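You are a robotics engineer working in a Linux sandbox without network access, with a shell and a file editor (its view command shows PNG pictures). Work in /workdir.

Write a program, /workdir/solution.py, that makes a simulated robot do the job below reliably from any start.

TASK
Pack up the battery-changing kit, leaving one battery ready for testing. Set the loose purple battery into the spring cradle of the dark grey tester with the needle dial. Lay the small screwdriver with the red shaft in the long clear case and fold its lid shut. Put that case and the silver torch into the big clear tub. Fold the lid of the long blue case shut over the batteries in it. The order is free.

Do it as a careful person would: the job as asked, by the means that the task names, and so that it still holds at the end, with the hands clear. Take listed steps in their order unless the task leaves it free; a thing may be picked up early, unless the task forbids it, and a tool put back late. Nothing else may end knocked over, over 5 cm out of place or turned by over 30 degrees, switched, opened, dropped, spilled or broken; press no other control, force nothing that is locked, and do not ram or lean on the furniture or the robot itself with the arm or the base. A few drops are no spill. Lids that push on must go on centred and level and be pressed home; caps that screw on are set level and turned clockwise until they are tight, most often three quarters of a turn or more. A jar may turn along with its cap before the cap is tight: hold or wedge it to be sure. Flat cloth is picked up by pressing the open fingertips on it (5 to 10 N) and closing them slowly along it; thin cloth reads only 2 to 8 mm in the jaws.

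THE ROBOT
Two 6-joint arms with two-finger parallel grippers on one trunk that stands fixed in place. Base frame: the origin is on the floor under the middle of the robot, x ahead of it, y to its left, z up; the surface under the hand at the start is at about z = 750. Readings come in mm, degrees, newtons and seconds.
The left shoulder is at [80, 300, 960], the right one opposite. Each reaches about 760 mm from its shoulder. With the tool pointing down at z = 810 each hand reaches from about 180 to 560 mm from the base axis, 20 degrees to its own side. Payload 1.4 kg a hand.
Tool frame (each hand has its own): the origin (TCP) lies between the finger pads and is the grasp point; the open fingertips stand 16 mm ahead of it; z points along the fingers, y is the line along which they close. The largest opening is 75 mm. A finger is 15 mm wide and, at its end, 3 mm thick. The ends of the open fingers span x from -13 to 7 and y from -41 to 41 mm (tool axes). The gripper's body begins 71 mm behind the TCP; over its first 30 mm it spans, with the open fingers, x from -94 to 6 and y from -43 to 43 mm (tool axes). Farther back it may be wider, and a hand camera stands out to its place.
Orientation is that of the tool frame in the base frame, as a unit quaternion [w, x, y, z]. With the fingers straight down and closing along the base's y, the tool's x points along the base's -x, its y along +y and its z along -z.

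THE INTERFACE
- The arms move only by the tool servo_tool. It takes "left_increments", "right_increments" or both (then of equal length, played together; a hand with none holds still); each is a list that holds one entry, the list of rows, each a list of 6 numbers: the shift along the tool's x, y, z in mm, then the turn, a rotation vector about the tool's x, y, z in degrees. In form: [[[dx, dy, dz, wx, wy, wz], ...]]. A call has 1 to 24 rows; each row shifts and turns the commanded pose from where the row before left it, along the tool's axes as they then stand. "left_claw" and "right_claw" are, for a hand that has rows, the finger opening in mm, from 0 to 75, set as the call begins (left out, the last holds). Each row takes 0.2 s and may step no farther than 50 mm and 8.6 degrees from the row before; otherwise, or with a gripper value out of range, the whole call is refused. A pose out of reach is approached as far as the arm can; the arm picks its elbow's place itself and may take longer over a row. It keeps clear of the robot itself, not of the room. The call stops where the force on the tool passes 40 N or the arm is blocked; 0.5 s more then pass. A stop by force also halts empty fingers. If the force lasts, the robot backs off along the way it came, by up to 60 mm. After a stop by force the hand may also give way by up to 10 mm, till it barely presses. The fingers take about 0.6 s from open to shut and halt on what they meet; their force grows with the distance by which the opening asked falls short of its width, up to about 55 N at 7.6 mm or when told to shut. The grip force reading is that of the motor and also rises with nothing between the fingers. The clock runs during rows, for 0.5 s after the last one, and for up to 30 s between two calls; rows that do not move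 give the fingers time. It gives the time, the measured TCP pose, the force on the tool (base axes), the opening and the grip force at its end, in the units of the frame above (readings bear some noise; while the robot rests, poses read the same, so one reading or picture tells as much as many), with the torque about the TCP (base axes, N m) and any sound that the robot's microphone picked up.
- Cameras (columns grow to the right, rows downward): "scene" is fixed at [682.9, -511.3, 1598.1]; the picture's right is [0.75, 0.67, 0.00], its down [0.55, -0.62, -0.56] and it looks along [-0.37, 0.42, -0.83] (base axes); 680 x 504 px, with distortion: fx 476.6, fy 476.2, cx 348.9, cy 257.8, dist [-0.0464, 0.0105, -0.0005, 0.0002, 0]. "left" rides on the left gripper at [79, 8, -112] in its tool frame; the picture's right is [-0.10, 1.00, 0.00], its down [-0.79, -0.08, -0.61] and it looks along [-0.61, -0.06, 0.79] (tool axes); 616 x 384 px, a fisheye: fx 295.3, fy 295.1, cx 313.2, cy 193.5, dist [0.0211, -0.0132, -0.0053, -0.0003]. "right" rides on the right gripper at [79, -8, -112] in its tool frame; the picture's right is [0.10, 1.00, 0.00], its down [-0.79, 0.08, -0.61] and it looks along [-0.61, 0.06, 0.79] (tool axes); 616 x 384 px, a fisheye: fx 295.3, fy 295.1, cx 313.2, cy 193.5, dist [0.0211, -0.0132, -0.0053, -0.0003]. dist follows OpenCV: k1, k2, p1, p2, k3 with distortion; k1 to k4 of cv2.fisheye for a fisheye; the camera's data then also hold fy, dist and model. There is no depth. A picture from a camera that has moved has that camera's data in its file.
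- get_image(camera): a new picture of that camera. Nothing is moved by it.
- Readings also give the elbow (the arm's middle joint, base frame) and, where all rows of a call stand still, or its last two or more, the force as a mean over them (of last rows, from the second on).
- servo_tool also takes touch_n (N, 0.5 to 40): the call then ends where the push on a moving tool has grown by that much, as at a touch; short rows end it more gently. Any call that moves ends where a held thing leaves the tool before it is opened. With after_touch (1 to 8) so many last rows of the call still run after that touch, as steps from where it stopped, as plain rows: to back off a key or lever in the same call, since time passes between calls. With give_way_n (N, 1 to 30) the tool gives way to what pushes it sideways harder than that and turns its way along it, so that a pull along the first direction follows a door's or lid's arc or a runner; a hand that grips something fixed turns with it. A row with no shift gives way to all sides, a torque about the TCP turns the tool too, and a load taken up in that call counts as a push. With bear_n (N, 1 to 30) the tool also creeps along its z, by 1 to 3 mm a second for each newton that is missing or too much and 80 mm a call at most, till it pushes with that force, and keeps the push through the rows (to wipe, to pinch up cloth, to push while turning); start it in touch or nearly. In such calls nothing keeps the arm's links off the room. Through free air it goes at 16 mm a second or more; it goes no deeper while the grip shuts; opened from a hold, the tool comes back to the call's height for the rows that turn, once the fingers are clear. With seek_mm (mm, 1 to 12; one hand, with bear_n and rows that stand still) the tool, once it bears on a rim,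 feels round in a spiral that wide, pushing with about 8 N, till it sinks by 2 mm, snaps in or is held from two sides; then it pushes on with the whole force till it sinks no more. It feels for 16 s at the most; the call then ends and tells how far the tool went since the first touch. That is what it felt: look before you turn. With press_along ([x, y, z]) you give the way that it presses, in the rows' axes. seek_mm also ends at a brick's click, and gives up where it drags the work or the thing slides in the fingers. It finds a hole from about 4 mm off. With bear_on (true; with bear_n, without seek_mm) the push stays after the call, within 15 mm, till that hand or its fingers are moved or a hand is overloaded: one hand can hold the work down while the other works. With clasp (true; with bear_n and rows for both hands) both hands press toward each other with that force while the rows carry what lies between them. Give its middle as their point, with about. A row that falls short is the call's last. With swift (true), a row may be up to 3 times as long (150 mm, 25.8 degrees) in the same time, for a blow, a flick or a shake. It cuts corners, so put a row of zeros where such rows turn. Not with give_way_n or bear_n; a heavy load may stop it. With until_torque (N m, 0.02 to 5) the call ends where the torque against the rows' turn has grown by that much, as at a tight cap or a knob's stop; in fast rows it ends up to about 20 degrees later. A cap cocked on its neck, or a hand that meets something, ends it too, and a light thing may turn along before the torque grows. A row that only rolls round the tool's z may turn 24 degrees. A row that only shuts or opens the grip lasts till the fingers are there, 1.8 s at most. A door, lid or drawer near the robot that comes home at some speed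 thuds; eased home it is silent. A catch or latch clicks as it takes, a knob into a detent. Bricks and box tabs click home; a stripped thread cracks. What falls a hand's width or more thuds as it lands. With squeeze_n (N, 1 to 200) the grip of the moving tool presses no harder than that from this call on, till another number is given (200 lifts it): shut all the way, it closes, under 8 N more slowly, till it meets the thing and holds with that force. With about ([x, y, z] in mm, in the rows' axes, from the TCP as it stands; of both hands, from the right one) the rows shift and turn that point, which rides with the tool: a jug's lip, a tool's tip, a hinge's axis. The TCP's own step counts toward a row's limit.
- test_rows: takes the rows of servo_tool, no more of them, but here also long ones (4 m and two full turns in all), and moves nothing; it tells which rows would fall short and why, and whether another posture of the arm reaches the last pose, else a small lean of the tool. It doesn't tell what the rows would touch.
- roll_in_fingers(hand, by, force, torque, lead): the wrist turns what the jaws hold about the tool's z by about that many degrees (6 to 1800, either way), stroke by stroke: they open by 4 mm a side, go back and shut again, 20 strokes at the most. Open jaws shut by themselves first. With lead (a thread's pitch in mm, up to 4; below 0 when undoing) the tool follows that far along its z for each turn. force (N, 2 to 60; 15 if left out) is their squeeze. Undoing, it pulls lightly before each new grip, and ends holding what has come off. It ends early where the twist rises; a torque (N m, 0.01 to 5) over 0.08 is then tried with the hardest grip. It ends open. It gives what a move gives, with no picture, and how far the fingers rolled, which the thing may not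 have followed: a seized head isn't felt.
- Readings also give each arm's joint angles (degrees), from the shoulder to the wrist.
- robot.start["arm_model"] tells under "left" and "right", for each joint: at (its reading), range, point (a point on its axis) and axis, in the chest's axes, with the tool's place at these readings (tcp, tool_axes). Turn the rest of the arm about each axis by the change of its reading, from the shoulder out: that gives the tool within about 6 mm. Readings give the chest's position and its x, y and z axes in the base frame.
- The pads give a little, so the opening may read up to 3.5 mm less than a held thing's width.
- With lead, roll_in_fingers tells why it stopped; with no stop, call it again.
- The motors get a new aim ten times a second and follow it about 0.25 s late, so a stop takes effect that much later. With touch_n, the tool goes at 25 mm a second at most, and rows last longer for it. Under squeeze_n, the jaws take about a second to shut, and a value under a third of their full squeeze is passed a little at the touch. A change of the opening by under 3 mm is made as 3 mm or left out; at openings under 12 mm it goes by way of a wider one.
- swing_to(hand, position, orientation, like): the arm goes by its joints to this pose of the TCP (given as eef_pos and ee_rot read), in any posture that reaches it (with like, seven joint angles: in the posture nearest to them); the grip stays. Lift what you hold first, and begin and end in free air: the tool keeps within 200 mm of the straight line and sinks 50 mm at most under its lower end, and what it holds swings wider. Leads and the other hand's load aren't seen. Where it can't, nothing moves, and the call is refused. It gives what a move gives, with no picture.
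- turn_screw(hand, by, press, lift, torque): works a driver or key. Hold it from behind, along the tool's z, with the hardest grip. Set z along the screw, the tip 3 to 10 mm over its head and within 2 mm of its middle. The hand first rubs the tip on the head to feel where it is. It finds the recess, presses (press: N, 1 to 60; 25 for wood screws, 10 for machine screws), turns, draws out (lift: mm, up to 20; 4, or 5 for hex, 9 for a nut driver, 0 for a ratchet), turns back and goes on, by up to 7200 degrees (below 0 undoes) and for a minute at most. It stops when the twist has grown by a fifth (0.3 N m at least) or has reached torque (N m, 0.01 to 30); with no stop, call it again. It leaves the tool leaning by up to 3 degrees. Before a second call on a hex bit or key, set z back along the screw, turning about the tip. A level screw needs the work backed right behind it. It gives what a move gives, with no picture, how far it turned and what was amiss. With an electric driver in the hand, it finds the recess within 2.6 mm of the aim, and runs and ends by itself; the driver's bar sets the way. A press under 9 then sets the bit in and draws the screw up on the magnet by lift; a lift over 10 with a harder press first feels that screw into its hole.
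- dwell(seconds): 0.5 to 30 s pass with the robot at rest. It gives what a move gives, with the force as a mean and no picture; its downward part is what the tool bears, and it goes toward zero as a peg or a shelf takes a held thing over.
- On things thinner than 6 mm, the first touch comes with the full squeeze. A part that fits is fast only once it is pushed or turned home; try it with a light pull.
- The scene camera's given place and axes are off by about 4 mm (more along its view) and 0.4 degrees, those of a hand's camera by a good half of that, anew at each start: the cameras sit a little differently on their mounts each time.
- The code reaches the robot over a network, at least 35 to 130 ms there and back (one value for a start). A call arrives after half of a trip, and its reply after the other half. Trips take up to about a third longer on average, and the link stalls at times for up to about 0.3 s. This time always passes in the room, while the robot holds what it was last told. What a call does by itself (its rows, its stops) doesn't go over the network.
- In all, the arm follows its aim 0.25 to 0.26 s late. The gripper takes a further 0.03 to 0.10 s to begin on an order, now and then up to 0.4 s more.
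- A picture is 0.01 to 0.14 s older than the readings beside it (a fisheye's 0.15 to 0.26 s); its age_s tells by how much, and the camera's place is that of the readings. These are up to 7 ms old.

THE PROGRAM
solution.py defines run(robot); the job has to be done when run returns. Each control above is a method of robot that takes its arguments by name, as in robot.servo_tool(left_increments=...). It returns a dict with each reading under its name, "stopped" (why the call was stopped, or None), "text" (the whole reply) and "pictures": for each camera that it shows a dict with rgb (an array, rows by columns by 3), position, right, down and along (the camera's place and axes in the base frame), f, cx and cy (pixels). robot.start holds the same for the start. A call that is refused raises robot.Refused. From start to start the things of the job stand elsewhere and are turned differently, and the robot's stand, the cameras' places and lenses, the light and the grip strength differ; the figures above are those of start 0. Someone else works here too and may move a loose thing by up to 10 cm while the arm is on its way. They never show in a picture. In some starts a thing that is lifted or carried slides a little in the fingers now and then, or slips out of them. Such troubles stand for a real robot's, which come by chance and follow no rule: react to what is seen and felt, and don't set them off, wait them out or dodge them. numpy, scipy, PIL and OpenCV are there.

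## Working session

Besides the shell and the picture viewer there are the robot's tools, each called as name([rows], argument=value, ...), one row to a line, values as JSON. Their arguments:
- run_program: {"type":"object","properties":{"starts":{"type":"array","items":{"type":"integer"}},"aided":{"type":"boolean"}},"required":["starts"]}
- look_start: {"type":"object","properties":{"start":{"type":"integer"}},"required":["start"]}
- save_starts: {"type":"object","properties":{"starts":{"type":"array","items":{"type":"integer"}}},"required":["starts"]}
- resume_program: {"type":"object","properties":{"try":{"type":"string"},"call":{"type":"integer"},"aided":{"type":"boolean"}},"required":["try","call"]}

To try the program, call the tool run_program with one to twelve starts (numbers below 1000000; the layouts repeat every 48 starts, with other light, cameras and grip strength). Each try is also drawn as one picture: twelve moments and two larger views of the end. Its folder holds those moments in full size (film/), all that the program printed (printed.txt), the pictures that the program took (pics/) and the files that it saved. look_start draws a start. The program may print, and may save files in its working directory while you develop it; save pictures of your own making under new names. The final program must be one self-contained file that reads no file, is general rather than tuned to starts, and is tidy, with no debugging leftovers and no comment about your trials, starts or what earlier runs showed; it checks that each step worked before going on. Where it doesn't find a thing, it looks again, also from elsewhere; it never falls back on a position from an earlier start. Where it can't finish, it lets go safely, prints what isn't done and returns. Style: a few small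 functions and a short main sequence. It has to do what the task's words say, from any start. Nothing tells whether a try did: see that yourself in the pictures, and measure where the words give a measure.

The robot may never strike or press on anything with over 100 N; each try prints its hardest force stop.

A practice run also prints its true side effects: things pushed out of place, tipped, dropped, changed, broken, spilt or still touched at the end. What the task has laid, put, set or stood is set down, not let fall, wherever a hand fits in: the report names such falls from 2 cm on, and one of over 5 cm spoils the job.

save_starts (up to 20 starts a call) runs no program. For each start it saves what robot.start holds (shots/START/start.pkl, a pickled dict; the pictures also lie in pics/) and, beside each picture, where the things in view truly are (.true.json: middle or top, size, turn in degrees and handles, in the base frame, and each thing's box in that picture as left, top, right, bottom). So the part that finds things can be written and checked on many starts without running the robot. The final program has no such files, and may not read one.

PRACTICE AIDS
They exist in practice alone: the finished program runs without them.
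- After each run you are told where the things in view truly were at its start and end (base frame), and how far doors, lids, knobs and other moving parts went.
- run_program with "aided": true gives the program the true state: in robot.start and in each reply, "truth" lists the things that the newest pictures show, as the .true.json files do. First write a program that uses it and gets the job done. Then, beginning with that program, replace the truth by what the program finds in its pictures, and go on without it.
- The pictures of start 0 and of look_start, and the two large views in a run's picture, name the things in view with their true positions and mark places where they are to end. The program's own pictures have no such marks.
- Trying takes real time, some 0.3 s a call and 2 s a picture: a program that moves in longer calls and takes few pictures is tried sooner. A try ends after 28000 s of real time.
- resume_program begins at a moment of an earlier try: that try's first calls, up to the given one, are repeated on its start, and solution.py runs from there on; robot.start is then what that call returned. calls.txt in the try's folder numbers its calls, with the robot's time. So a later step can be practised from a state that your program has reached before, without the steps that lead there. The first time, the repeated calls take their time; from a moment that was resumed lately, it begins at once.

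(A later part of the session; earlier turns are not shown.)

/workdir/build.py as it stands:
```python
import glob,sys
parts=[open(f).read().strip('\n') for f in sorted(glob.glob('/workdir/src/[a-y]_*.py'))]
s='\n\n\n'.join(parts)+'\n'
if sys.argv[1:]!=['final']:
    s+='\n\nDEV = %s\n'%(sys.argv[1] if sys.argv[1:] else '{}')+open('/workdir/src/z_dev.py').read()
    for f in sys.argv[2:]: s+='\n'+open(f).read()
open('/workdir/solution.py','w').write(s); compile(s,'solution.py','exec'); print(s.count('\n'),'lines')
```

run_program(starts=[155,156,157,158,159,160,161,162,163,164,165,166], aided=false)

```text
start 155: the program ran to its end; ended at 433 s after 302 calls; force stops 0; side effects: none; picture: runs/055_start155/film.png
truly, at the start (base frame, mm): doubtful battery middle [652.0, 185.0, 757.0], turned 5.0 degrees; tester cradle top [604.0, 13.0, 760.0], turned -90.0 degrees; small screwdriver middle [305.0, -6.0, 757.0], turned 89.0 degrees; clear case top [479.0, 126.0, 754.0], turned -103.0 degrees; clear case lid middle [521.0, 116.0, 804.0], turned to 95.0 degrees (shut 0.0, open 95.0); clear case middle [479.0, 126.0, 759.0], turned -103.0 degrees; clear plastic tub middle [562.0, -192.0, 808.0], turned 173.0 degrees; torch middle [284.0, -299.0, 772.0], turned 103.0 degrees; blue case lid middle [483.0, -474.0, 808.0], turned to 90.0 degrees (shut 0.0, open 95.0); new battery middle [420.0, -408.0, 761.0], turned -88.0 degrees; new battery middle [436.0, -410.0, 761.0], turned -91.0 degrees; new battery middle [453.0, -416.0, 761.0], turned 94.0 degrees; blue case middle [440.0, -474.0, 760.0], turned -90.0 degrees; remote control middle [612.0, 540.0, 763.0], turned -86.0 degrees; notebook middle [630.0, -530.0, 756.0], turned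 -6.0 degrees; reverse button middle [646.0, 534.0, 777.0], slid to -0.0 (shut 0.0, open 2.0)
truly, at the end (base frame, mm): doubtful battery middle [606.0, 7.0, 767.0], turned -90.0 degrees; tester cradle top [606.0, 7.0, 760.0], turned -89.0 degrees; small screwdriver middle [552.0, -220.0, 765.0], turned 88.0 degrees; clear case top [575.0, -200.0, 758.0], turned 87.0 degrees; clear case lid middle [576.0, -200.0, 778.0], turned to -0.0 degrees (shut 0.0, open 95.0); clear case middle [575.0, -200.0, 763.0], turned 87.0 degrees; clear plastic tub middle [564.0, -199.0, 808.0], turned 177.0 degrees; torch middle [496.0, -199.0, 776.0], turned 85.0 degrees; blue case lid middle [439.0, -474.0, 775.0], turned to -0.0 degrees (shut 0.0, open 95.0); blue case middle [440.0, -474.0, 760.0], turned -90.0 degrees; new battery middle [420.0, -408.0, 761.0], turned -88.0 degrees; new battery middle [436.0, -410.0, 761.0], turned -91.0 degrees; new battery middle [453.0, -416.0, 761.0], turned 94.0 degrees; yellow duster middle [523.0, -792.0, 751.0], its own corners [[413.0, -699.0, 751.0], [428.0, -896.0, 752.0], [626.0, -881.0, 752.0], [611.0, -685.0, 752.0]], 100% lying open
truly, parts that move: clear case lid turns from 0 (shut) to 95 (open) degrees: 95 at the start, -0 to 95 on the way, -0 at the end; blue case lid turns from 0 (shut) to 95 (open) degrees: 90 at the start, -0 to 90 on the way, -0 at the end; reverse button slides from 0 (shut) to 2 (open) mm: -0 at the start, -0 to -0 on the way, -0 at the end; test button slides from 0 (shut) to 3 (open) mm: -0 at the start, -0 to -0 on the way, -0 at the end; forward button slides from 0 (shut) to 2 (open) mm: -0 at the start, -0 to -0 on the way, -0 at the end; tester cradle spring slides from 0 (shut) to 6 (open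) mm: -0 at the start, -0 to 3.6 on the way, 2.8 at the end; tester needle turns from -50 (shut) to 50 (open) degrees: -50 at the start, -50 to -50 on the way, -50 at the end; pink case lid turns from 0 (shut) to 95 (open) degrees: -0 at the start, -0 to -0 on the way, -0 at the end
stow_case: the clear case slipped out of the fingers
stow_case: the clear case slipped out of the fingers
stow_case: the tub is not where it was

start 156: the program ran to its end; ended at 284 s after 209 calls; force stops 0; side effects: none; picture: runs/055_start156/film.png
truly, at the start (base frame, mm): doubtful battery middle [454.0, 373.0, 757.0], turned -30.0 degrees; tester cradle top [604.0, 191.0, 760.0], turned -90.0 degrees; small screwdriver middle [284.0, 277.0, 757.0], turned -66.0 degrees; clear case top [466.0, 207.0, 754.0], turned 30.0 degrees; clear case lid middle [445.0, 244.0, 804.0], turned to 95.0 degrees (shut 0.0, open 95.0); clear case middle [466.0, 207.0, 759.0], turned 30.0 degrees; clear plastic tub middle [480.0, -26.0, 808.0], turned -90.0 degrees; torch middle [290.0, -100.0, 772.0], turned 92.0 degrees; blue case lid middle [483.0, -296.0, 808.0], turned to 90.0 degrees (shut 0.0, open 95.0); blue case middle [440.0, -296.0, 760.0], turned -90.0 degrees; new battery middle [420.0, -230.0, 761.0], turned -88.0 degrees; new battery middle [436.0, -232.0, 761.0], turned -91.0 degrees; new battery middle [453.0, -238.0, 761.0], turned 94.0 degrees; tester cradle spring middle [604.0, 216.0, 767.0], slid to -0.0 (shut 0.0, open 6.0); test button middle [628.0, 194.0, 773.0], slid to -0.0 (shut 0.0, open 3.0); notebook middle [630.0, -430.0, 756.0], turned -6.0 degrees
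truly, at the end (base frame, mm): doubtful battery middle [600.0, 183.0, 767.0], turned -89.0 degrees; tester cradle top [598.0, 183.0, 760.0], turned -89.0 degrees; small screwdriver middle [473.0, 6.0, 769.0], turned -90.0 degrees; clear case top [496.0, -27.0, 765.0], turned -90.0 degrees; clear case lid middle [493.0, -26.0, 785.0], turned to -0.0 degrees (shut 0.0, open 95.0); clear case middle [495.0, -27.0, 770.0], turned -90.0 degrees; clear plastic tub middle [480.0, -26.0, 808.0], turned -90.0 degrees; torch middle [424.0, -30.0, 776.0], turned 88.0 degrees; blue case lid middle [439.0, -296.0, 775.0], turned to -0.0 degrees (shut 0.0, open 95.0); yellow duster middle [523.0, -692.0, 751.0], its own corners [[413.0, -599.0, 751.0], [428.0, -796.0, 752.0], [626.0, -781.0, 752.0], [611.0, -585.0, 752.0]], 100% lying open; blue case middle [440.0, -296.0, 760.0], turned -90.0 degrees
truly, parts that move: clear case lid turns from 0 (shut) to 95 (open) degrees: 95 at the start, -0 to 95.1 on the way, -0 at the end; blue case lid turns from 0 (shut) to 95 (open) degrees: 90 at the start, -0 to 90 on the way, -0 at the end; tester cradle spring slides from 0 (shut) to 6 (open) mm: -0 at the start, -0 to 3.4 on the way, 2.8 at the end; test button slides from 0 (shut) to 3 (open) mm: -0 at the start, -0 to -0 on the way, -0 at the end; reverse button slides from 0 (shut) to 2 (open) mm: -0 at the start, -0 to -0 on the way, -0 at the end; forward button slides from 0 (shut) to 2 (open) mm: -0 at the start, -0 to -0 on the way, -0 at the end; pink case lid turns from 0 (shut) to 95 (open) degrees: -0 at the start, -0 to -0 on the way, -0 at the end; tester needle turns from -50 (shut) to 50 (open) degrees: -50 at the start, -50 to -50 on the way, -50 at the end

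start 157: the program ran to its end; ended at 439 s after 322 calls; force stops 0; side effects: none; picture: runs/055_start157/film.png
truly, at the start (base frame, mm): doubtful battery middle [600.0, 284.0, 757.0], turned 47.0 degrees; tester cradle top [604.0, 44.0, 760.0], turned -90.0 degrees; small screwdriver middle [365.0, -58.0, 757.0], turned -112.0 degrees; clear case top [425.0, 129.0, 754.0], turned -47.0 degrees; clear case lid middle [457.0, 158.0, 804.0], turned to 95.0 degrees (shut 0.0, open 95.0); clear case middle [425.0, 129.0, 759.0], turned -47.0 degrees; clear plastic tub middle [558.0, -163.0, 808.0], turned 180.0 degrees; torch middle [354.0, -232.0, 772.0], turned -73.0 degrees; blue case lid middle [483.0, -443.0, 808.0], turned to 90.0 degrees (shut 0.0, open 95.0); new battery middle [420.0, -377.0, 761.0], turned -88.0 degrees; new battery middle [436.0, -379.0, 761.0], turned -91.0 degrees; new battery middle [453.0, -385.0, 761.0], turned 94.0 degrees; blue case middle [440.0, -443.0, 760.0], turned -90.0 degrees; notebook middle [630.0, -480.0, 756.0], turned -6.0 degrees; test button middle [628.0, 47.0, 773.0], slid to -0.0 (shut 0.0, open 3.0); battery tester middle [640.0, 47.0, 764.0], turned -90.0 degrees
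truly, at the end (base frame, mm): doubtful battery middle [624.0, 38.0, 767.0], turned -89.0 degrees; tester cradle top [622.0, 38.0, 760.0], turned -89.0 degrees; small screwdriver middle [566.0, -251.0, 765.0], turned 87.0 degrees; clear case top [589.0, -224.0, 758.0], turned 88.0 degrees; clear case lid middle [590.0, -224.0, 778.0], turned to -0.0 degrees (shut 0.0, open 95.0); clear case middle [589.0, -224.0, 763.0], turned 88.0 degrees; clear plastic tub middle [581.0, -225.0, 808.0], turned 178.0 degrees; torch middle [519.0, -209.0, 776.0], turned -94.0 degrees; blue case lid middle [439.0, -443.0, 775.0], turned to -0.0 degrees (shut 0.0, open 95.0); blue case middle [440.0, -443.0, 760.0], turned -90.0 degrees; new battery middle [420.0, -377.0, 761.0], turned -88.0 degrees; new battery middle [436.0, -379.0, 761.0], turned -91.0 degrees; new battery middle [453.0, -385.0, 761.0], turned 94.0 degrees; yellow duster middle [523.0, -742.0, 751.0], its own corners [[413.0, -649.0, 751.0], [428.0, -846.0, 752.0], [626.0, -831.0, 752.0], [611.0, -635.0, 752.0]], 100% lying open
truly, parts that move: clear case lid turns from 0 (shut) to 95 (open) degrees: 95 at the start, -0 to 95 on the way, -0 at the end; blue case lid turns from 0 (shut) to 95 (open) degrees: 90 at the start, -0 to 90 on the way, -0 at the end; test button slides from 0 (shut) to 3 (open) mm: -0 at the start, -0 to -0 on the way, -0 at the end; reverse button slides from 0 (shut) to 2 (open) mm: -0 at the start, -0 to -0 on the way, -0 at the end; forward button slides from 0 (shut) to 2 (open) mm: -0 at the start, -0 to -0 on the way, -0 at the end; tester cradle spring slides from 0 (shut) to 6 (open) mm: -0 at the start, -0 to 3.6 on the way, 2.8 at the end; tester needle turns from -50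 (shut) to 50 (open) degrees: -50 at the start, -50 to -50 on the way, -50 at the end; pink case lid turns from 0 (shut) to 95 (open) degrees: -0 at the start, -0 to -0 on the way, -0 at the end
stow_case: the tub has been moved
stow_case: the blue case has been moved
stow_case: the blue case has been moved

start 158: the program ran to its end; ended at 331 s after 241 calls; force stops 0; side effects: none; picture: runs/055_start158/film.png
truly, at the start (base frame, mm): doubtful battery middle [577.0, 233.0, 757.0], turned -52.0 degrees; tester cradle top [604.0, 62.0, 760.0], turned -90.0 degrees; small screwdriver middle [302.0, 11.0, 757.0], turned -124.0 degrees; clear case top [446.0, 125.0, 754.0], turned -116.0 degrees; clear case lid middle [485.0, 106.0, 804.0], turned to 95.0 degrees (shut 0.0, open 95.0); clear case middle [446.0, 125.0, 759.0], turned -116.0 degrees; clear plastic tub middle [549.0, -145.0, 808.0], turned -179.0 degrees; torch middle [304.0, -280.0, 772.0], turned 73.0 degrees; blue case lid middle [483.0, -425.0, 808.0], turned to 90.0 degrees (shut 0.0, open 95.0); new battery middle [420.0, -359.0, 761.0], turned -88.0 degrees; new battery middle [436.0, -361.0, 761.0], turned -91.0 degrees; new battery middle [453.0, -367.0, 761.0], turned 94.0 degrees; blue case middle [440.0, -425.0, 760.0], turned -90.0 degrees; tester cradle spring middle [604.0, 87.0, 767.0], slid to -0.0 (shut 0.0, open 6.0); notebook middle [630.0, -480.0, 756.0], turned -6.0 degrees; test button middle [628.0, 65.0, 773.0], slid to -0.0 (shut 0.0, open 3.0)
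truly, at the end (base frame, mm): doubtful battery middle [607.0, 57.0, 767.0], turned -90.0 degrees; tester cradle top [607.0, 57.0, 760.0], turned -89.0 degrees; small screwdriver middle [568.0, -146.0, 765.0], turned -89.0 degrees; clear case top [560.0, -145.0, 758.0], turned 90.0 degrees; clear case lid middle [561.0, -145.0, 778.0], turned to -0.0 degrees (shut 0.0, open 95.0); clear case middle [560.0, -145.0, 763.0], turned 90.0 degrees; clear plastic tub middle [549.0, -145.0, 808.0], turned -179.0 degrees; torch middle [483.0, -148.0, 776.0], turned -90.0 degrees; blue case lid middle [439.0, -425.0, 775.0], turned to -0.0 degrees (shut 0.0, open 95.0); blue case middle [440.0, -425.0, 760.0], turned -90.0 degrees; new battery middle [420.0, -359.0, 761.0], turned -88.0 degrees; new battery middle [436.0, -361.0, 761.0], turned -91.0 degrees; new battery middle [453.0, -367.0, 761.0], turned 94.0 degrees; yellow duster middle [523.0, -742.0, 751.0], its own corners [[413.0, -649.0, 751.0], [428.0, -846.0, 752.0], [626.0, -831.0, 752.0], [611.0, -635.0, 752.0]], 100% lying open
truly, parts that move: clear case lid turns from 0 (shut) to 95 (open) degrees: 95 at the start, -0 to 95 on the way, -0 at the end; blue case lid turns from 0 (shut) to 95 (open) degrees: 90 at the start, -0 to 90 on the way, -0 at the end; tester cradle spring slides from 0 (shut) to 6 (open) mm: -0 at the start, -0 to 3.6 on the way, 2.8 at the end; test button slides from 0 (shut) to 3 (open) mm: -0 at the start, -0 to -0 on the way, -0 at the end; reverse button slides from 0 (shut) to 2 (open) mm: -0 at the start, -0 to -0 on the way, -0 at the end; forward button slides from 0 (shut) to 2 (open) mm: -0 at the start, -0 to -0 on the way, -0 at the end; tester needle turns from -50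 (shut) to 50 (open) degrees: -50 at the start, -50 to -50 on the way, -50 at the end; pink case lid turns from 0 (shut) to 95 (open) degrees: -0 at the start, -0 to -0 on the way, -0 at the end

start 159: the program ran to its end; ended at 343 s after 241 calls; force stops 0; side effects: none; picture: runs/055_start159/film.png
truly, at the start (base frame, mm): doubtful battery middle [583.0, 297.0, 757.0], turned 1.0 degrees; tester cradle top [554.0, 71.0, 760.0], turned -90.0 degrees; small screwdriver middle [301.0, 105.0, 757.0], turned -69.0 degrees; clear case top [420.0, 164.0, 754.0], turned -90.0 degrees; clear case lid middle [463.0, 164.0, 804.0], turned to 95.0 degrees (shut 0.0, open 95.0); clear case middle [420.0, 164.0, 759.0], turned -90.0 degrees; clear plastic tub middle [498.0, -145.0, 808.0], turned -177.0 degrees; torch middle [240.0, -206.0, 772.0], turned -90.0 degrees; blue case lid middle [433.0, -416.0, 808.0], turned to 90.0 degrees (shut 0.0, open 95.0); new battery middle [386.0, -352.0, 761.0], turned -91.0 degrees; new battery middle [370.0, -350.0, 761.0], turned -88.0 degrees; new battery middle [403.0, -358.0, 761.0], turned 94.0 degrees; blue case middle [390.0, -416.0, 760.0], turned -90.0 degrees; notebook middle [580.0, -430.0, 756.0], turned -6.0 degrees; tester cradle spring middle [554.0, 96.0, 767.0], slid to -0.0 (shut 0.0, open 6.0); test button middle [578.0, 74.0, 773.0], slid to -0.0 (shut 0.0, open 3.0)
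truly, at the end (base frame, mm): doubtful battery middle [549.0, 59.0, 767.0], turned -90.0 degrees; small screwdriver middle [503.0, -147.0, 765.0], turned 94.0 degrees; clear case top [510.0, -145.0, 758.0], turned -87.0 degrees; clear case lid middle [509.0, -145.0, 778.0], turned to -0.0 degrees (shut 0.0, open 95.0); clear case middle [510.0, -145.0, 763.0], turned -87.0 degrees; clear plastic tub middle [498.0, -145.0, 808.0], turned -177.0 degrees; torch middle [434.0, -148.0, 776.0], turned -89.0 degrees; blue case lid middle [389.0, -416.0, 775.0], turned to -0.0 degrees (shut 0.0, open 95.0); blue case middle [390.0, -416.0, 760.0], turned -90.0 degrees; new battery middle [370.0, -350.0, 761.0], turned -88.0 degrees; yellow duster middle [473.0, -692.0, 751.0], its own corners [[363.0, -599.0, 751.0], [378.0, -796.0, 752.0], [576.0, -781.0, 752.0], [561.0, -585.0, 752.0]], 100% lying open; new battery middle [386.0, -352.0, 761.0], turned -91.0 degrees; new battery middle [403.0, -358.0, 761.0], turned 94.0 degrees; remote control middle [562.0, 640.0, 763.0], turned -86.0 degrees; plastic pot plant middle [564.0, 734.0, 823.0], turned -90.0 degrees
truly, parts that move: clear case lid turns from 0 (shut) to 95 (open) degrees: 95 at the start, -0 to 95 on the way, -0 at the end; blue case lid turns from 0 (shut) to 95 (open) degrees: 90 at the start, -0 to 90 on the way, -0 at the end; tester cradle spring slides from 0 (shut) to 6 (open) mm: -0 at the start, -0 to 3.5 on the way, 2.8 at the end; test button slides from 0 (shut) to 3 (open) mm: -0 at the start, -0 to -0 on the way, -0 at the end; reverse button slides from 0 (shut) to 2 (open) mm: -0 at the start, -0 to -0 on the way, -0 at the end; tester needle turns from -50 (shut) to 50 (open) degrees: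 -50 at the start, -50 to -50 on the way, -50 at the end; pink case lid turns from 0 (shut) to 95 (open) degrees: -0 at the start, -0 to -0 on the way, -0 at the end

start 160: the program ran to its end; ended at 352 s after 255 calls; force stops 0; side effects: none; picture: runs/055_start160/film.png
truly, at the start (base frame, mm): doubtful battery middle [513.0, 342.0, 757.0], turned 157.0 degrees; tester cradle top [604.0, 121.0, 760.0], turned -90.0 degrees; small screwdriver middle [301.0, 151.0, 757.0], turned 9.0 degrees; clear case top [472.0, 188.0, 754.0], turned 63.0 degrees; clear case lid middle [434.0, 207.0, 804.0], turned to 95.0 degrees (shut 0.0, open 95.0); clear case middle [472.0, 188.0, 759.0], turned 63.0 degrees; clear plastic tub middle [475.0, -99.0, 808.0], turned 175.0 degrees; torch middle [290.0, -156.0, 772.0], turned -90.0 degrees; blue case lid middle [483.0, -366.0, 808.0], turned to 90.0 degrees (shut 0.0, open 95.0); new battery middle [420.0, -300.0, 761.0], turned -88.0 degrees; new battery middle [436.0, -302.0, 761.0], turned -91.0 degrees; new battery middle [453.0, -308.0, 761.0], turned 94.0 degrees; blue case middle [440.0, -366.0, 760.0], turned -90.0 degrees; notebook middle [630.0, -430.0, 756.0], turned -6.0 degrees; remote control middle [612.0, 640.0, 763.0], turned -86.0 degrees; plastic pot plant middle [614.0, 734.0, 823.0], turned -90.0 degrees
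truly, at the end (base frame, mm): doubtful battery middle [602.0, 114.0, 767.0], turned -87.0 degrees; tester cradle top [602.0, 114.0, 760.0], turned -87.0 degrees; small screwdriver middle [493.0, -98.0, 765.0], turned 84.0 degrees; clear case top [487.0, -100.0, 758.0], turned 84.0 degrees; clear case lid middle [487.0, -100.0, 778.0], turned to -0.0 degrees (shut 0.0, open 95.0); clear case middle [487.0, -100.0, 763.0], turned 84.0 degrees; clear plastic tub middle [475.0, -99.0, 808.0], turned 175.0 degrees; torch middle [421.0, -90.0, 775.0], turned -96.0 degrees; blue case lid middle [439.0, -366.0, 775.0], turned to -0.0 degrees (shut 0.0, open 95.0); blue case middle [439.0, -366.0, 760.0], turned -90.0 degrees; yellow duster middle [523.0, -692.0, 751.0], its own corners [[413.0, -599.0, 751.0], [428.0, -796.0, 752.0], [626.0, -781.0, 752.0], [611.0, -585.0, 752.0]], 100% lying open; new battery middle [420.0, -300.0, 761.0], turned -88.0 degrees; new battery middle [436.0, -302.0, 761.0], turned -91.0 degrees; new battery middle [453.0, -308.0, 761.0], turned 94.0 degrees
truly, parts that move: clear case lid turns from 0 (shut) to 95 (open) degrees: 95 at the start, -0 to 95 on the way, -0 at the end; blue case lid turns from 0 (shut) to 95 (open) degrees: 90 at the start, -0 to 90 on the way, -0 at the end; tester cradle spring slides from 0 (shut) to 6 (open) mm: -0 at the start, -0 to 3.5 on the way, 2.8 at the end; test button slides from 0 (shut) to 3 (open) mm: -0 at the start, -0 to -0 on the way, -0 at the end; reverse button slides from 0 (shut) to 2 (open) mm: -0 at the start, -0 to -0 on the way, -0 at the end; tester needle turns from -50 (shut) to 50 (open) degrees: -50 at the start, -50 to -50 on the way, -50 at the end; forward button slides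 from 0 (shut) to 2 (open) mm: -0 at the start, -0 to -0 on the way, -0 at the end; pink case lid turns from 0 (shut) to 95 (open) degrees: -0 at the start, -0 to -0 on the way, -0 at the end

start 161: the program ran to its end; ended at 341 s after 257 calls; force stops 0; side effects: none; picture: runs/055_start161/film.png
truly, at the start (base frame, mm): doubtful battery middle [554.0, 182.0, 757.0], turned 18.0 degrees; tester cradle top [604.0, 68.0, 760.0], turned -90.0 degrees; small screwdriver middle [297.0, 208.0, 757.0], turned 97.0 degrees; clear case top [457.0, 89.0, 754.0], turned -170.0 degrees; clear case lid middle [465.0, 47.0, 804.0], turned to 95.0 degrees (shut 0.0, open 95.0); clear case middle [457.0, 89.0, 759.0], turned -170.0 degrees; clear plastic tub middle [480.0, -149.0, 808.0], turned -90.0 degrees; torch middle [275.0, -297.0, 772.0], turned 78.0 degrees; blue case lid middle [483.0, -419.0, 808.0], turned to 90.0 degrees (shut 0.0, open 95.0); new battery middle [420.0, -353.0, 761.0], turned -88.0 degrees; new battery middle [436.0, -355.0, 761.0], turned -91.0 degrees; new battery middle [453.0, -361.0, 761.0], turned 94.0 degrees; blue case middle [440.0, -419.0, 760.0], turned -90.0 degrees; notebook middle [630.0, -480.0, 756.0], turned -6.0 degrees; test button middle [628.0, 71.0, 773.0], slid to -0.0 (shut 0.0, open 3.0); battery tester middle [640.0, 71.0, 764.0], turned -90.0 degrees
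truly, at the end (base frame, mm): doubtful battery middle [607.0, 56.0, 767.0], turned -90.0 degrees; tester cradle top [606.0, 56.0, 760.0], turned -89.0 degrees; small screwdriver middle [486.0, -145.0, 765.0], turned 0.0 degrees; clear case top [480.0, -137.0, 758.0], turned 0.0 degrees; clear case lid middle [480.0, -138.0, 778.0], turned to -0.0 degrees (shut 0.0, open 95.0); clear case middle [480.0, -137.0, 763.0], turned 0.0 degrees; clear plastic tub middle [480.0, -149.0, 808.0], turned -90.0 degrees; torch middle [477.0, -215.0, 776.0], turned -2.0 degrees; blue case lid middle [439.0, -419.0, 775.0], turned to -0.0 degrees (shut 0.0, open 95.0); blue case middle [440.0, -419.0, 760.0], turned -90.0 degrees; new battery middle [420.0, -353.0, 761.0], turned -88.0 degrees; new battery middle [436.0, -355.0, 761.0], turned -91.0 degrees; new battery middle [453.0, -361.0, 761.0], turned 94.0 degrees; yellow duster middle [523.0, -742.0, 751.0], its own corners [[413.0, -649.0, 751.0], [428.0, -846.0, 752.0], [626.0, -831.0, 752.0], [611.0, -635.0, 752.0]], 100% lying open
truly, parts that move: clear case lid turns from 0 (shut) to 95 (open) degrees: 95 at the start, -0 to 95.2 on the way, -0 at the end; blue case lid turns from 0 (shut) to 95 (open) degrees: 90 at the start, -0 to 90 on the way, -0 at the end; test button slides from 0 (shut) to 3 (open) mm: -0 at the start, -0 to -0 on the way, -0 at the end; reverse button slides from 0 (shut) to 2 (open) mm: -0 at the start, -0 to -0 on the way, -0 at the end; forward button slides from 0 (shut) to 2 (open) mm: -0 at the start, -0 to -0 on the way, -0 at the end; tester cradle spring slides from 0 (shut) to 6 (open) mm: -0 at the start, -0 to 3.5 on the way, 2.8 at the end; tester needle turns from -50 (shut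) to 50 (open) degrees: -50 at the start, -50 to -50 on the way, -50 at the end; pink case lid turns from 0 (shut) to 95 (open) degrees: -0 at the start, -0 to -0 on the way, -0 at the end

start 162: the program ran to its end; ended at 318 s after 220 calls; force stops 0; side effects: none; picture: runs/055_start162/film.png
truly, at the start (base frame, mm): doubtful battery middle [506.0, 205.0, 757.0], turned -71.0 degrees; tester cradle top [604.0, 39.0, 760.0], turned -90.0 degrees; small screwdriver middle [310.0, 131.0, 757.0], turned 88.0 degrees; clear case top [408.0, 115.0, 754.0], turned 105.0 degrees; clear case lid middle [366.0, 104.0, 804.0], turned to 95.0 degrees (shut 0.0, open 95.0); clear case middle [408.0, 115.0, 759.0], turned 105.0 degrees; clear plastic tub middle [529.0, -180.0, 808.0], turned 96.0 degrees; torch middle [275.0, -161.0, 772.0], turned -93.0 degrees; blue case lid middle [483.0, -448.0, 808.0], turned to 90.0 degrees (shut 0.0, open 95.0); new battery middle [420.0, -382.0, 761.0], turned -88.0 degrees; new battery middle [436.0, -384.0, 761.0], turned -91.0 degrees; new battery middle [453.0, -390.0, 761.0], turned 94.0 degrees; blue case middle [440.0, -448.0, 760.0], turned -90.0 degrees; notebook middle [630.0, -530.0, 756.0], turned -6.0 degrees; remote control middle [612.0, 540.0, 763.0], turned -86.0 degrees; plush bee middle [717.0, 417.0, 778.0]
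truly, at the end (base frame, mm): doubtful battery middle [600.0, 31.0, 767.0], turned -90.0 degrees; tester cradle top [601.0, 31.0, 760.0], turned -89.0 degrees; small screwdriver middle [544.0, -176.0, 771.0], turned 97.0 degrees; clear case top [542.0, -178.0, 764.0], turned 96.0 degrees; clear case lid middle [542.0, -178.0, 784.0], turned to -0.0 degrees (shut 0.0, open 95.0); clear case middle [542.0, -178.0, 769.0], turned 96.0 degrees; clear plastic tub middle [529.0, -179.0, 808.0], turned 96.0 degrees; torch middle [462.0, -189.0, 776.0], turned 97.0 degrees; blue case lid middle [439.0, -448.0, 775.0], turned to -0.0 degrees (shut 0.0, open 95.0); blue case middle [440.0, -448.0, 760.0], turned -90.0 degrees; new battery middle [420.0, -382.0, 761.0], turned -88.0 degrees; new battery middle [436.0, -384.0, 761.0], turned -91.0 degrees; new battery middle [453.0, -390.0, 761.0], turned 94.0 degrees; yellow duster middle [523.0, -792.0, 751.0], its own corners [[413.0, -699.0, 751.0], [428.0, -896.0, 752.0], [626.0, -881.0, 752.0], [611.0, -685.0, 752.0]], 100% lying open
truly, parts that move: clear case lid turns from 0 (shut) to 95 (open) degrees: 95 at the start, -0 to 95 on the way, -0 at the end; blue case lid turns from 0 (shut) to 95 (open) degrees: 90 at the start, -0 to 90 on the way, -0 at the end; tester cradle spring slides from 0 (shut) to 6 (open) mm: -0 at the start, -0 to 3.5 on the way, 2.8 at the end; reverse button slides from 0 (shut) to 2 (open) mm: -0 at the start, -0 to -0 on the way, -0 at the end; test button slides from 0 (shut) to 3 (open) mm: -0 at the start, -0 to -0 on the way, -0 at the end; forward button slides from 0 (shut) to 2 (open) mm: -0 at the start, -0 to -0 on the way, -0 at the end; tester needle turns from -50 (shut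) to 50 (open) degrees: -50 at the start, -50 to -50 on the way, -50 at the end; pink case lid turns from 0 (shut) to 95 (open) degrees: -0 at the start, -0 to -0 on the way, -0 at the end

start 163: the program ran to its end; ended at 276 s after 203 calls; force stops 0; side effects: none; picture: runs/055_start163/film.png
truly, at the start (base frame, mm): doubtful battery middle [392.0, 428.0, 757.0], turned -143.0 degrees; tester cradle top [554.0, 316.0, 760.0], turned -90.0 degrees; small screwdriver middle [214.0, 214.0, 757.0], turned 69.0 degrees; clear case top [377.0, 331.0, 754.0], turned -10.0 degrees; clear case lid middle [384.0, 373.0, 804.0], turned to 95.0 degrees (shut 0.0, open 95.0); clear case middle [377.0, 331.0, 759.0], turned -10.0 degrees; clear plastic tub middle [427.0, 119.0, 808.0], turned 88.0 degrees; torch middle [240.0, 39.0, 772.0], turned -90.0 degrees; blue case lid middle [433.0, -171.0, 808.0], turned to 90.0 degrees (shut 0.0, open 95.0); blue case middle [390.0, -171.0, 760.0], turned -90.0 degrees; tester cradle spring middle [554.0, 341.0, 767.0], slid to -0.0 (shut 0.0, open 6.0); test button middle [578.0, 319.0, 773.0], slid to -0.0 (shut 0.0, open 3.0); new battery middle [403.0, -113.0, 761.0], turned 94.0 degrees; new battery middle [386.0, -107.0, 761.0], turned -91.0 degrees; new battery middle [370.0, -105.0, 761.0], turned -88.0 degrees; battery tester middle [590.0, 319.0, 764.0], turned -90.0 degrees
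truly, at the end (base frame, mm): doubtful battery middle [561.0, 309.0, 767.0], turned -87.0 degrees; tester cradle top [561.0, 309.0, 760.0], turned -87.0 degrees; small screwdriver middle [474.0, 42.0, 765.0], turned -3.0 degrees; clear case top [475.0, 51.0, 758.0], turned -4.0 degrees; clear case lid middle [475.0, 50.0, 778.0], turned to -0.0 degrees (shut 0.0, open 95.0); clear case middle [475.0, 51.0, 763.0], turned -4.0 degrees; clear plastic tub middle [475.0, 62.0, 808.0], turned 87.0 degrees; torch middle [474.0, 129.0, 776.0], turned -4.0 degrees; blue case lid middle [389.0, -171.0, 775.0], turned to -0.0 degrees (shut 0.0, open 95.0); yellow duster middle [473.0, -692.0, 751.0], its own corners [[363.0, -599.0, 751.0], [378.0, -796.0, 752.0], [576.0, -781.0, 752.0], [561.0, -585.0, 752.0]], 100% lying open; remote control middle [562.0, 640.0, 763.0], turned -86.0 degrees; plastic pot plant middle [564.0, 734.0, 823.0], turned -90.0 degrees; reverse button middle [596.0, 634.0, 777.0], slid to -0.0 (shut 0.0, open 2.0); forward button middle [595.0, 651.0, 777.0], slid to -0.0 (shut 0.0, open 2.0)
truly, parts that move: clear case lid turns from 0 (shut) to 95 (open) degrees: 95 at the start, -0 to 95 on the way, -0 at the end; blue case lid turns from 0 (shut) to 95 (open) degrees: 90 at the start, -0 to 90 on the way, -0 at the end; tester cradle spring slides from 0 (shut) to 6 (open) mm: -0 at the start, -0 to 3.6 on the way, 2.8 at the end; test button slides from 0 (shut) to 3 (open) mm: -0 at the start, -0 to -0 on the way, -0 at the end; reverse button slides from 0 (shut) to 2 (open) mm: -0 at the start, -0 to -0 on the way, -0 at the end; forward button slides from 0 (shut) to 2 (open) mm: -0 at the start, -0 to -0 on the way, -0 at the end;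 pink case lid turns from 0 (shut) to 95 (open) degrees: -0 at the start, -0 to -0 on the way, -0 at the end; tester needle turns from -50 (shut) to 50 (open) degrees: -50 at the start, -50 to -50 on the way, -50 at the end
stow_screwdriver: the tub has been moved

start 164: the program ran to its end; ended at 365 s after 263 calls; force stops 0; side effects: none; picture: runs/055_start164/film.png
truly, at the start (base frame, mm): doubtful battery middle [698.0, 322.0, 757.0], turned 108.0 degrees; tester cradle top [654.0, 181.0, 760.0], turned -90.0 degrees; small screwdriver middle [323.0, 254.0, 757.0], turned -86.0 degrees; clear case top [496.0, 245.0, 754.0], turned 32.0 degrees; clear case lid middle [473.0, 281.0, 804.0], turned to 95.0 degrees (shut 0.0, open 95.0); clear case middle [496.0, 245.0, 759.0], turned 32.0 degrees; clear plastic tub middle [622.0, -41.0, 808.0], turned -176.0 degrees; torch middle [331.0, -112.0, 772.0], turned 93.0 degrees; blue case lid middle [533.0, -306.0, 808.0], turned to 90.0 degrees (shut 0.0, open 95.0); new battery middle [470.0, -240.0, 761.0], turned -88.0 degrees; blue case middle [490.0, -306.0, 760.0], turned -90.0 degrees; new battery middle [486.0, -242.0, 761.0], turned -91.0 degrees; new battery middle [503.0, -248.0, 761.0], turned 94.0 degrees; test button middle [678.0, 184.0, 773.0], slid to -0.0 (shut 0.0, open 3.0); battery tester middle [690.0, 184.0, 764.0], turned -90.0 degrees; notebook middle [680.0, -530.0, 756.0], turned -6.0 degrees
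truly, at the end (base frame, mm): doubtful battery middle [659.0, 179.0, 767.0], turned -90.0 degrees; tester cradle top [659.0, 179.0, 760.0], turned -89.0 degrees; small screwdriver middle [553.0, -29.0, 766.0], turned 92.0 degrees; clear case top [577.0, -18.0, 761.0], turned 92.0 degrees; clear case lid middle [576.0, -18.0, 781.0], turned to -0.0 degrees (shut 0.0, open 95.0); clear case middle [576.0, -18.0, 766.0], turned 92.0 degrees; clear plastic tub middle [558.0, -18.0, 808.0], turned -177.0 degrees; torch middle [490.0, -23.0, 776.0], turned 92.0 degrees; blue case lid middle [489.0, -306.0, 775.0], turned to -0.0 degrees (shut 0.0, open 95.0)
truly, parts that move: clear case lid turns from 0 (shut) to 95 (open) degrees: 95 at the start, -0 to 95.2 on the way, -0 at the end; blue case lid turns from 0 (shut) to 95 (open) degrees: 90 at the start, -0 to 90 on the way, -0 at the end; test button slides from 0 (shut) to 3 (open) mm: -0 at the start, -0 to -0 on the way, -0 at the end; forward button slides from 0 (shut) to 2 (open) mm: -0 at the start, -0 to -0 on the way, -0 at the end; reverse button slides from 0 (shut) to 2 (open) mm: -0 at the start, -0 to -0 on the way, -0 at the end; tester cradle spring slides from 0 (shut) to 6 (open) mm: -0 at the start, -0 to 3.7 on the way, 2.8 at the end; tester needle turns from -50 (shut) to 50 (open) degrees: -50 at the start, -50 to -50 on the way, -50 at the end; pink case lid turns from 0 (shut) to 95 (open) degrees: -0 at the start, -0 to -0 on the way, -0 at the end

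start 165: the program ran to its end; ended at 361 s after 259 calls; force stops 0; side effects: none; picture: runs/055_start165/film.png
truly, at the start (base frame, mm): doubtful battery middle [593.0, 226.0, 757.0], turned 178.0 degrees; tester cradle top [554.0, 86.0, 760.0], turned -90.0 degrees; small screwdriver middle [347.0, 59.0, 757.0], turned -176.0 degrees; clear case top [413.0, 172.0, 754.0], turned 15.0 degrees; clear case lid middle [402.0, 214.0, 804.0], turned to 95.0 degrees (shut 0.0, open 95.0); clear case middle [413.0, 172.0, 759.0], turned 15.0 degrees; clear plastic tub middle [418.0, -151.0, 808.0], turned -90.0 degrees; torch middle [237.0, -153.0, 772.0], turned 94.0 degrees; blue case lid middle [433.0, -401.0, 808.0], turned to 90.0 degrees (shut 0.0, open 95.0); new battery middle [386.0, -337.0, 761.0], turned -91.0 degrees; new battery middle [403.0, -343.0, 761.0], turned 94.0 degrees; new battery middle [370.0, -335.0, 761.0], turned -88.0 degrees; blue case middle [390.0, -401.0, 760.0], turned -90.0 degrees; notebook middle [580.0, -480.0, 756.0], turned -6.0 degrees; test button middle [578.0, 89.0, 773.0], slid to -0.0 (shut 0.0, open 3.0); battery tester middle [590.0, 89.0, 764.0], turned -90.0 degrees
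truly, at the end (base frame, mm): doubtful battery middle [545.0, 74.0, 767.0], turned -89.0 degrees; tester cradle top [543.0, 74.0, 760.0], turned -89.0 degrees; small screwdriver middle [402.0, -146.0, 766.0], turned -179.0 degrees; clear case top [418.0, -169.0, 761.0], turned 1.0 degrees; clear case lid middle [418.0, -168.0, 781.0], turned to -0.0 degrees (shut 0.0, open 95.0); clear case middle [418.0, -168.0, 766.0], turned 1.0 degrees; clear plastic tub middle [418.0, -151.0, 808.0], turned -90.0 degrees; torch middle [419.0, -83.0, 776.0], turned -1.0 degrees; blue case lid middle [389.0, -401.0, 775.0], turned to -0.0 degrees (shut 0.0, open 95.0); blue case middle [390.0, -401.0, 760.0], turned -90.0 degrees; new battery middle [370.0, -335.0, 761.0], turned -88.0 degrees; new battery middle [386.0, -337.0, 761.0], turned -91.0 degrees; yellow duster middle [473.0, -742.0, 751.0], its own corners [[363.0, -649.0, 751.0], [378.0, -846.0, 752.0], [576.0, -831.0, 752.0], [561.0, -635.0, 752.0]], 100% lying open; new battery middle [403.0, -343.0, 761.0], turned 94.0 degrees; plastic pot plant middle [564.0, 684.0, 823.0], turned -90.0 degrees; remote control middle [562.0, 590.0, 763.0], turned -86.0 degrees
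truly, parts that move: clear case lid turns from 0 (shut) to 95 (open) degrees: 95 at the start, -0 to 95 on the way, -0 at the end; blue case lid turns from 0 (shut) to 95 (open) degrees: 90 at the start, -0 to 90 on the way, -0 at the end; test button slides from 0 (shut) to 3 (open) mm: -0 at the start, -0 to -0 on the way, -0 at the end; reverse button slides from 0 (shut) to 2 (open) mm: -0 at the start, -0 to -0 on the way, -0 at the end; forward button slides from 0 (shut) to 2 (open) mm: -0 at the start, -0 to -0 on the way, -0 at the end; tester cradle spring slides from 0 (shut) to 6 (open) mm: -0 at the start, -0 to 3.5 on the way, 2.8 at the end; tester needle turns from -50 (shut) to 50 (open) degrees: -50 at the start, -50 to -50 on the way, -50 at the end

start 166: the program ran to its end; ended at 402 s after 283 calls; force stops 0; side effects: none; picture: runs/055_start166/film.png
truly, at the start (base frame, mm): doubtful battery middle [523.0, 213.0, 757.0], turned 121.0 degrees; tester cradle top [604.0, 17.0, 760.0], turned -90.0 degrees; small screwdriver middle [298.0, 64.0, 757.0], turned -87.0 degrees; clear case top [406.0, 51.0, 754.0], turned 112.0 degrees; clear case lid middle [366.0, 35.0, 804.0], turned to 95.0 degrees (shut 0.0, open 95.0); clear case middle [406.0, 51.0, 759.0], turned 112.0 degrees; clear plastic tub middle [510.0, -213.0, 808.0], turned 90.0 degrees; torch middle [322.0, -212.0, 772.0], turned -96.0 degrees; blue case lid middle [483.0, -470.0, 808.0], turned to 90.0 degrees (shut 0.0, open 95.0); new battery middle [420.0, -404.0, 761.0], turned -88.0 degrees; new battery middle [436.0, -406.0, 761.0], turned -91.0 degrees; new battery middle [453.0, -412.0, 761.0], turned 94.0 degrees; blue case middle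 [440.0, -470.0, 760.0], turned -90.0 degrees; notebook middle [630.0, -480.0, 756.0], turned -6.0 degrees; plush bee middle [717.0, 467.0, 778.0]; test button middle [628.0, 20.0, 773.0], slid to -0.0 (shut 0.0, open 3.0)
truly, at the end (base frame, mm): doubtful battery middle [604.0, 10.0, 767.0], turned -88.0 degrees; tester cradle top [603.0, 10.0, 760.0], turned -88.0 degrees; small screwdriver middle [510.0, -208.0, 765.0], turned -179.0 degrees; clear case top [509.0, -202.0, 758.0], turned 0.0 degrees; clear case lid middle [509.0, -203.0, 778.0], turned to -0.0 degrees (shut 0.0, open 95.0); clear case middle [509.0, -202.0, 763.0], turned 0.0 degrees; clear plastic tub middle [510.0, -213.0, 808.0], turned 90.0 degrees; torch middle [512.0, -276.0, 776.0], turned 179.0 degrees; blue case lid middle [439.0, -470.0, 775.0], turned to -0.0 degrees (shut 0.0, open 95.0); blue case middle [440.0, -470.0, 760.0], turned -90.0 degrees; new battery middle [420.0, -404.0, 761.0], turned -88.0 degrees; new battery middle [436.0, -406.0, 761.0], turned -91.0 degrees; new battery middle [453.0, -412.0, 761.0], turned 94.0 degrees; yellow duster middle [523.0, -742.0, 751.0], its own corners [[413.0, -649.0, 751.0], [428.0, -846.0, 752.0], [626.0, -831.0, 752.0], [611.0, -635.0, 752.0]], 100% lying open
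truly, parts that move: clear case lid turns from 0 (shut) to 95 (open) degrees: 95 at the start, -0 to 95 on the way, -0 at the end; blue case lid turns from 0 (shut) to 95 (open) degrees: 90 at the start, -0 to 90 on the way, -0 at the end; test button slides from 0 (shut) to 3 (open) mm: -0 at the start, -0 to -0 on the way, -0 at the end; reverse button slides from 0 (shut) to 2 (open) mm: -0 at the start, -0 to -0 on the way, -0 at the end; forward button slides from 0 (shut) to 2 (open) mm: -0 at the start, -0 to -0 on the way, -0 at the end; tester cradle spring slides from 0 (shut) to 6 (open) mm: -0 at the start, -0 to 3.5 on the way, 2.8 at the end; tester needle turns from -50 (shut) to 50 (open) degrees: -50 at the start, -50 to -50 on the way, -50 at the end
load_battery: the battery slipped out of the fingers
stow_case: the clear case is not where it was
```

```bash
cd /workdir && cmp solution.py final_v1.py && echo same; ls runs/055_start157 runs/055_start157/pics | head -100; cat runs/055_start157/printed.txt; sed -n '170,260p' runs/055_start157/calls.txt | cut -c1-150
```

```text
same
runs/055_start157:
calls.txt
film
film.png
pics
printed.txt
solution.py

runs/055_start157/pics:
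000_left.json
000_left.png
000_right.json
000_right.png
000_scene.json
000_scene.png
001_right.json
001_right.png
004_right.json
004_right.png
007_right.json
007_right.png
009_right.json
009_right.png
012_right.json
012_right.png
014_right.json
014_right.png
017_left.json
017_left.png
020_left.json
020_left.png
023_left.json
023_left.png
025_left.json
025_left.png
028_left.json
028_left.png
030_left.json
030_left.png
033_scene.json
033_scene.png
037_right.json
037_right.png
038_scene.json
038_scene.png
053_right.json
053_right.png
054_scene.json
054_scene.png
060_left.json
060_left.png
061_scene.json
061_scene.png
064_left.json
064_left.png
065_scene.json
065_scene.png
077_left.json
077_left.png
078_scene.json
078_scene.png
080_left.json
080_left.png
081_scene.json
081_scene.png
087_left.json
087_left.png
090_left.json
090_left.png
091_scene.json
091_scene.png
103_left.json
103_left.png
104_scene.json
104_scene.png
107_left.json
107_left.png
108_scene.json
108_scene.png
111_left.json
111_left.png
112_scene.json
112_scene.png
121_left.json
121_left.png
122_scene.json
122_scene.png
124_left.json
124_left.png
125_scene.json
125_scene.png
130_left.json
130_left.png
137_left.json
137_left.png
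139_left.json
139_left.png
144_left.json
144_left.png
147_left.json
stow_case: the tub has been moved
stow_case: the blue case has been moved
stow_case: the blue case has been moved
170 240.4 s servo_tool
171 241.2 s servo_tool
172 242.8 s servo_tool
173 243.7 s servo_tool
174 244.9 s servo_tool
175 246.5 s servo_tool
176 247.7 s servo_tool
177 249.5 s servo_tool
178 249.5 s get_image
179 252.7 s servo_tool
180 252.7 s get_image
181 255.1 s servo_tool
182 257.3 s servo_tool
183 257.4 s get_image
184 259.8 s servo_tool
185 259.9 s get_image
186 262.1 s servo_tool
187 262.9 s swing_to
188 263.1 s get_image
189 263.4 s get_image
190 264.5 s servo_tool
191 267.3 s servo_tool
192 269.5 s servo_tool
193 269.6 s get_image
194 269.8 s get_image
195 270.9 s servo_tool
196 271.7 s servo_tool
197 272.9 s servo_tool
198 273.7 s servo_tool
199 274.6 s servo_tool
200 275.8 s servo_tool
201 277.4 s servo_tool
202 278.6 s servo_tool
203 280.3 s servo_tool
204 280.4 s get_image
205 283.3 s servo_tool
206 283.4 s get_image
207 285.8 s servo_tool
208 291.3 s servo_tool
209 292.5 s servo_tool
210 292.6 s get_image
211 294.9 s servo_tool
212 295.0 s get_image
213 302.1 s servo_tool
214 303.3 s servo_tool
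215 308.8 s servo_tool
216 310.4 s servo_tool
217 311.2 s swing_to
218 311.3 s get_image
219 311.7 s get_image
220 315.4 s servo_tool
221 316.1 s swing_to
222 316.2 s get_image
223 316.6 s get_image
224 317.7 s servo_tool
225 318.4 s servo_tool
226 320.6 s servo_tool
227 320.7 s get_image
228 321.0 s get_image
229 322.6 s servo_tool
230 323.4 s servo_tool
231 324.2 s servo_tool
232 325.0 s servo_tool
233 325.8 s servo_tool
234 326.8 s servo_tool
235 327.9 s servo_tool
236 330.1 s servo_tool
237 335.1 s servo_tool
238 335.9 s swing_to
239 336.0 s get_image
240 336.2 s get_image
241 341.7 s servo_tool
242 342.5 s swing_to
243 342.5 s get_image
244 342.9 s get_image
245 345.0 s servo_tool
246 345.8 s swing_to
247 345.9 s get_image
248 346.2 s get_image
249 348.5 s servo_tool
250 350.1 s servo_tool
251 350.9 s servo_tool
252 351.6 s servo_tool
253 352.6 s servo_tool
254 354.0 s servo_tool
255 354.8 s servo_tool
256 355.5 s servo_tool
257 356.3 s servo_tool
258 357.1 s servo_tool
259 358.1 s servo_tool
260 358.9 s servo_tool
```

View /workdir/runs/055_start157/film.png

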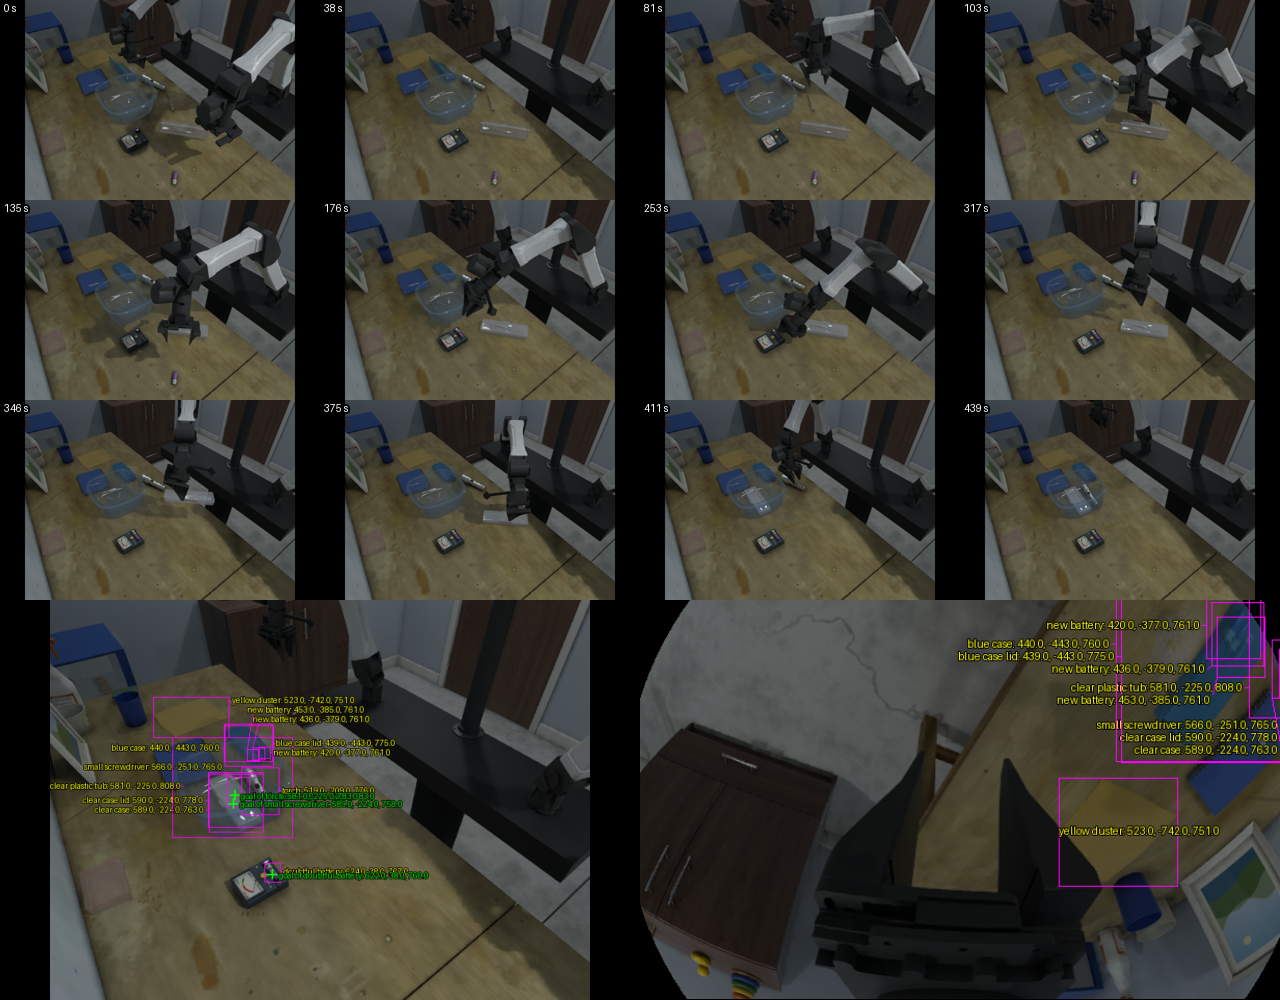

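```bash
cd /workdir && python3 build.py "dict(states=1)"
```

```text
1977 lines
```

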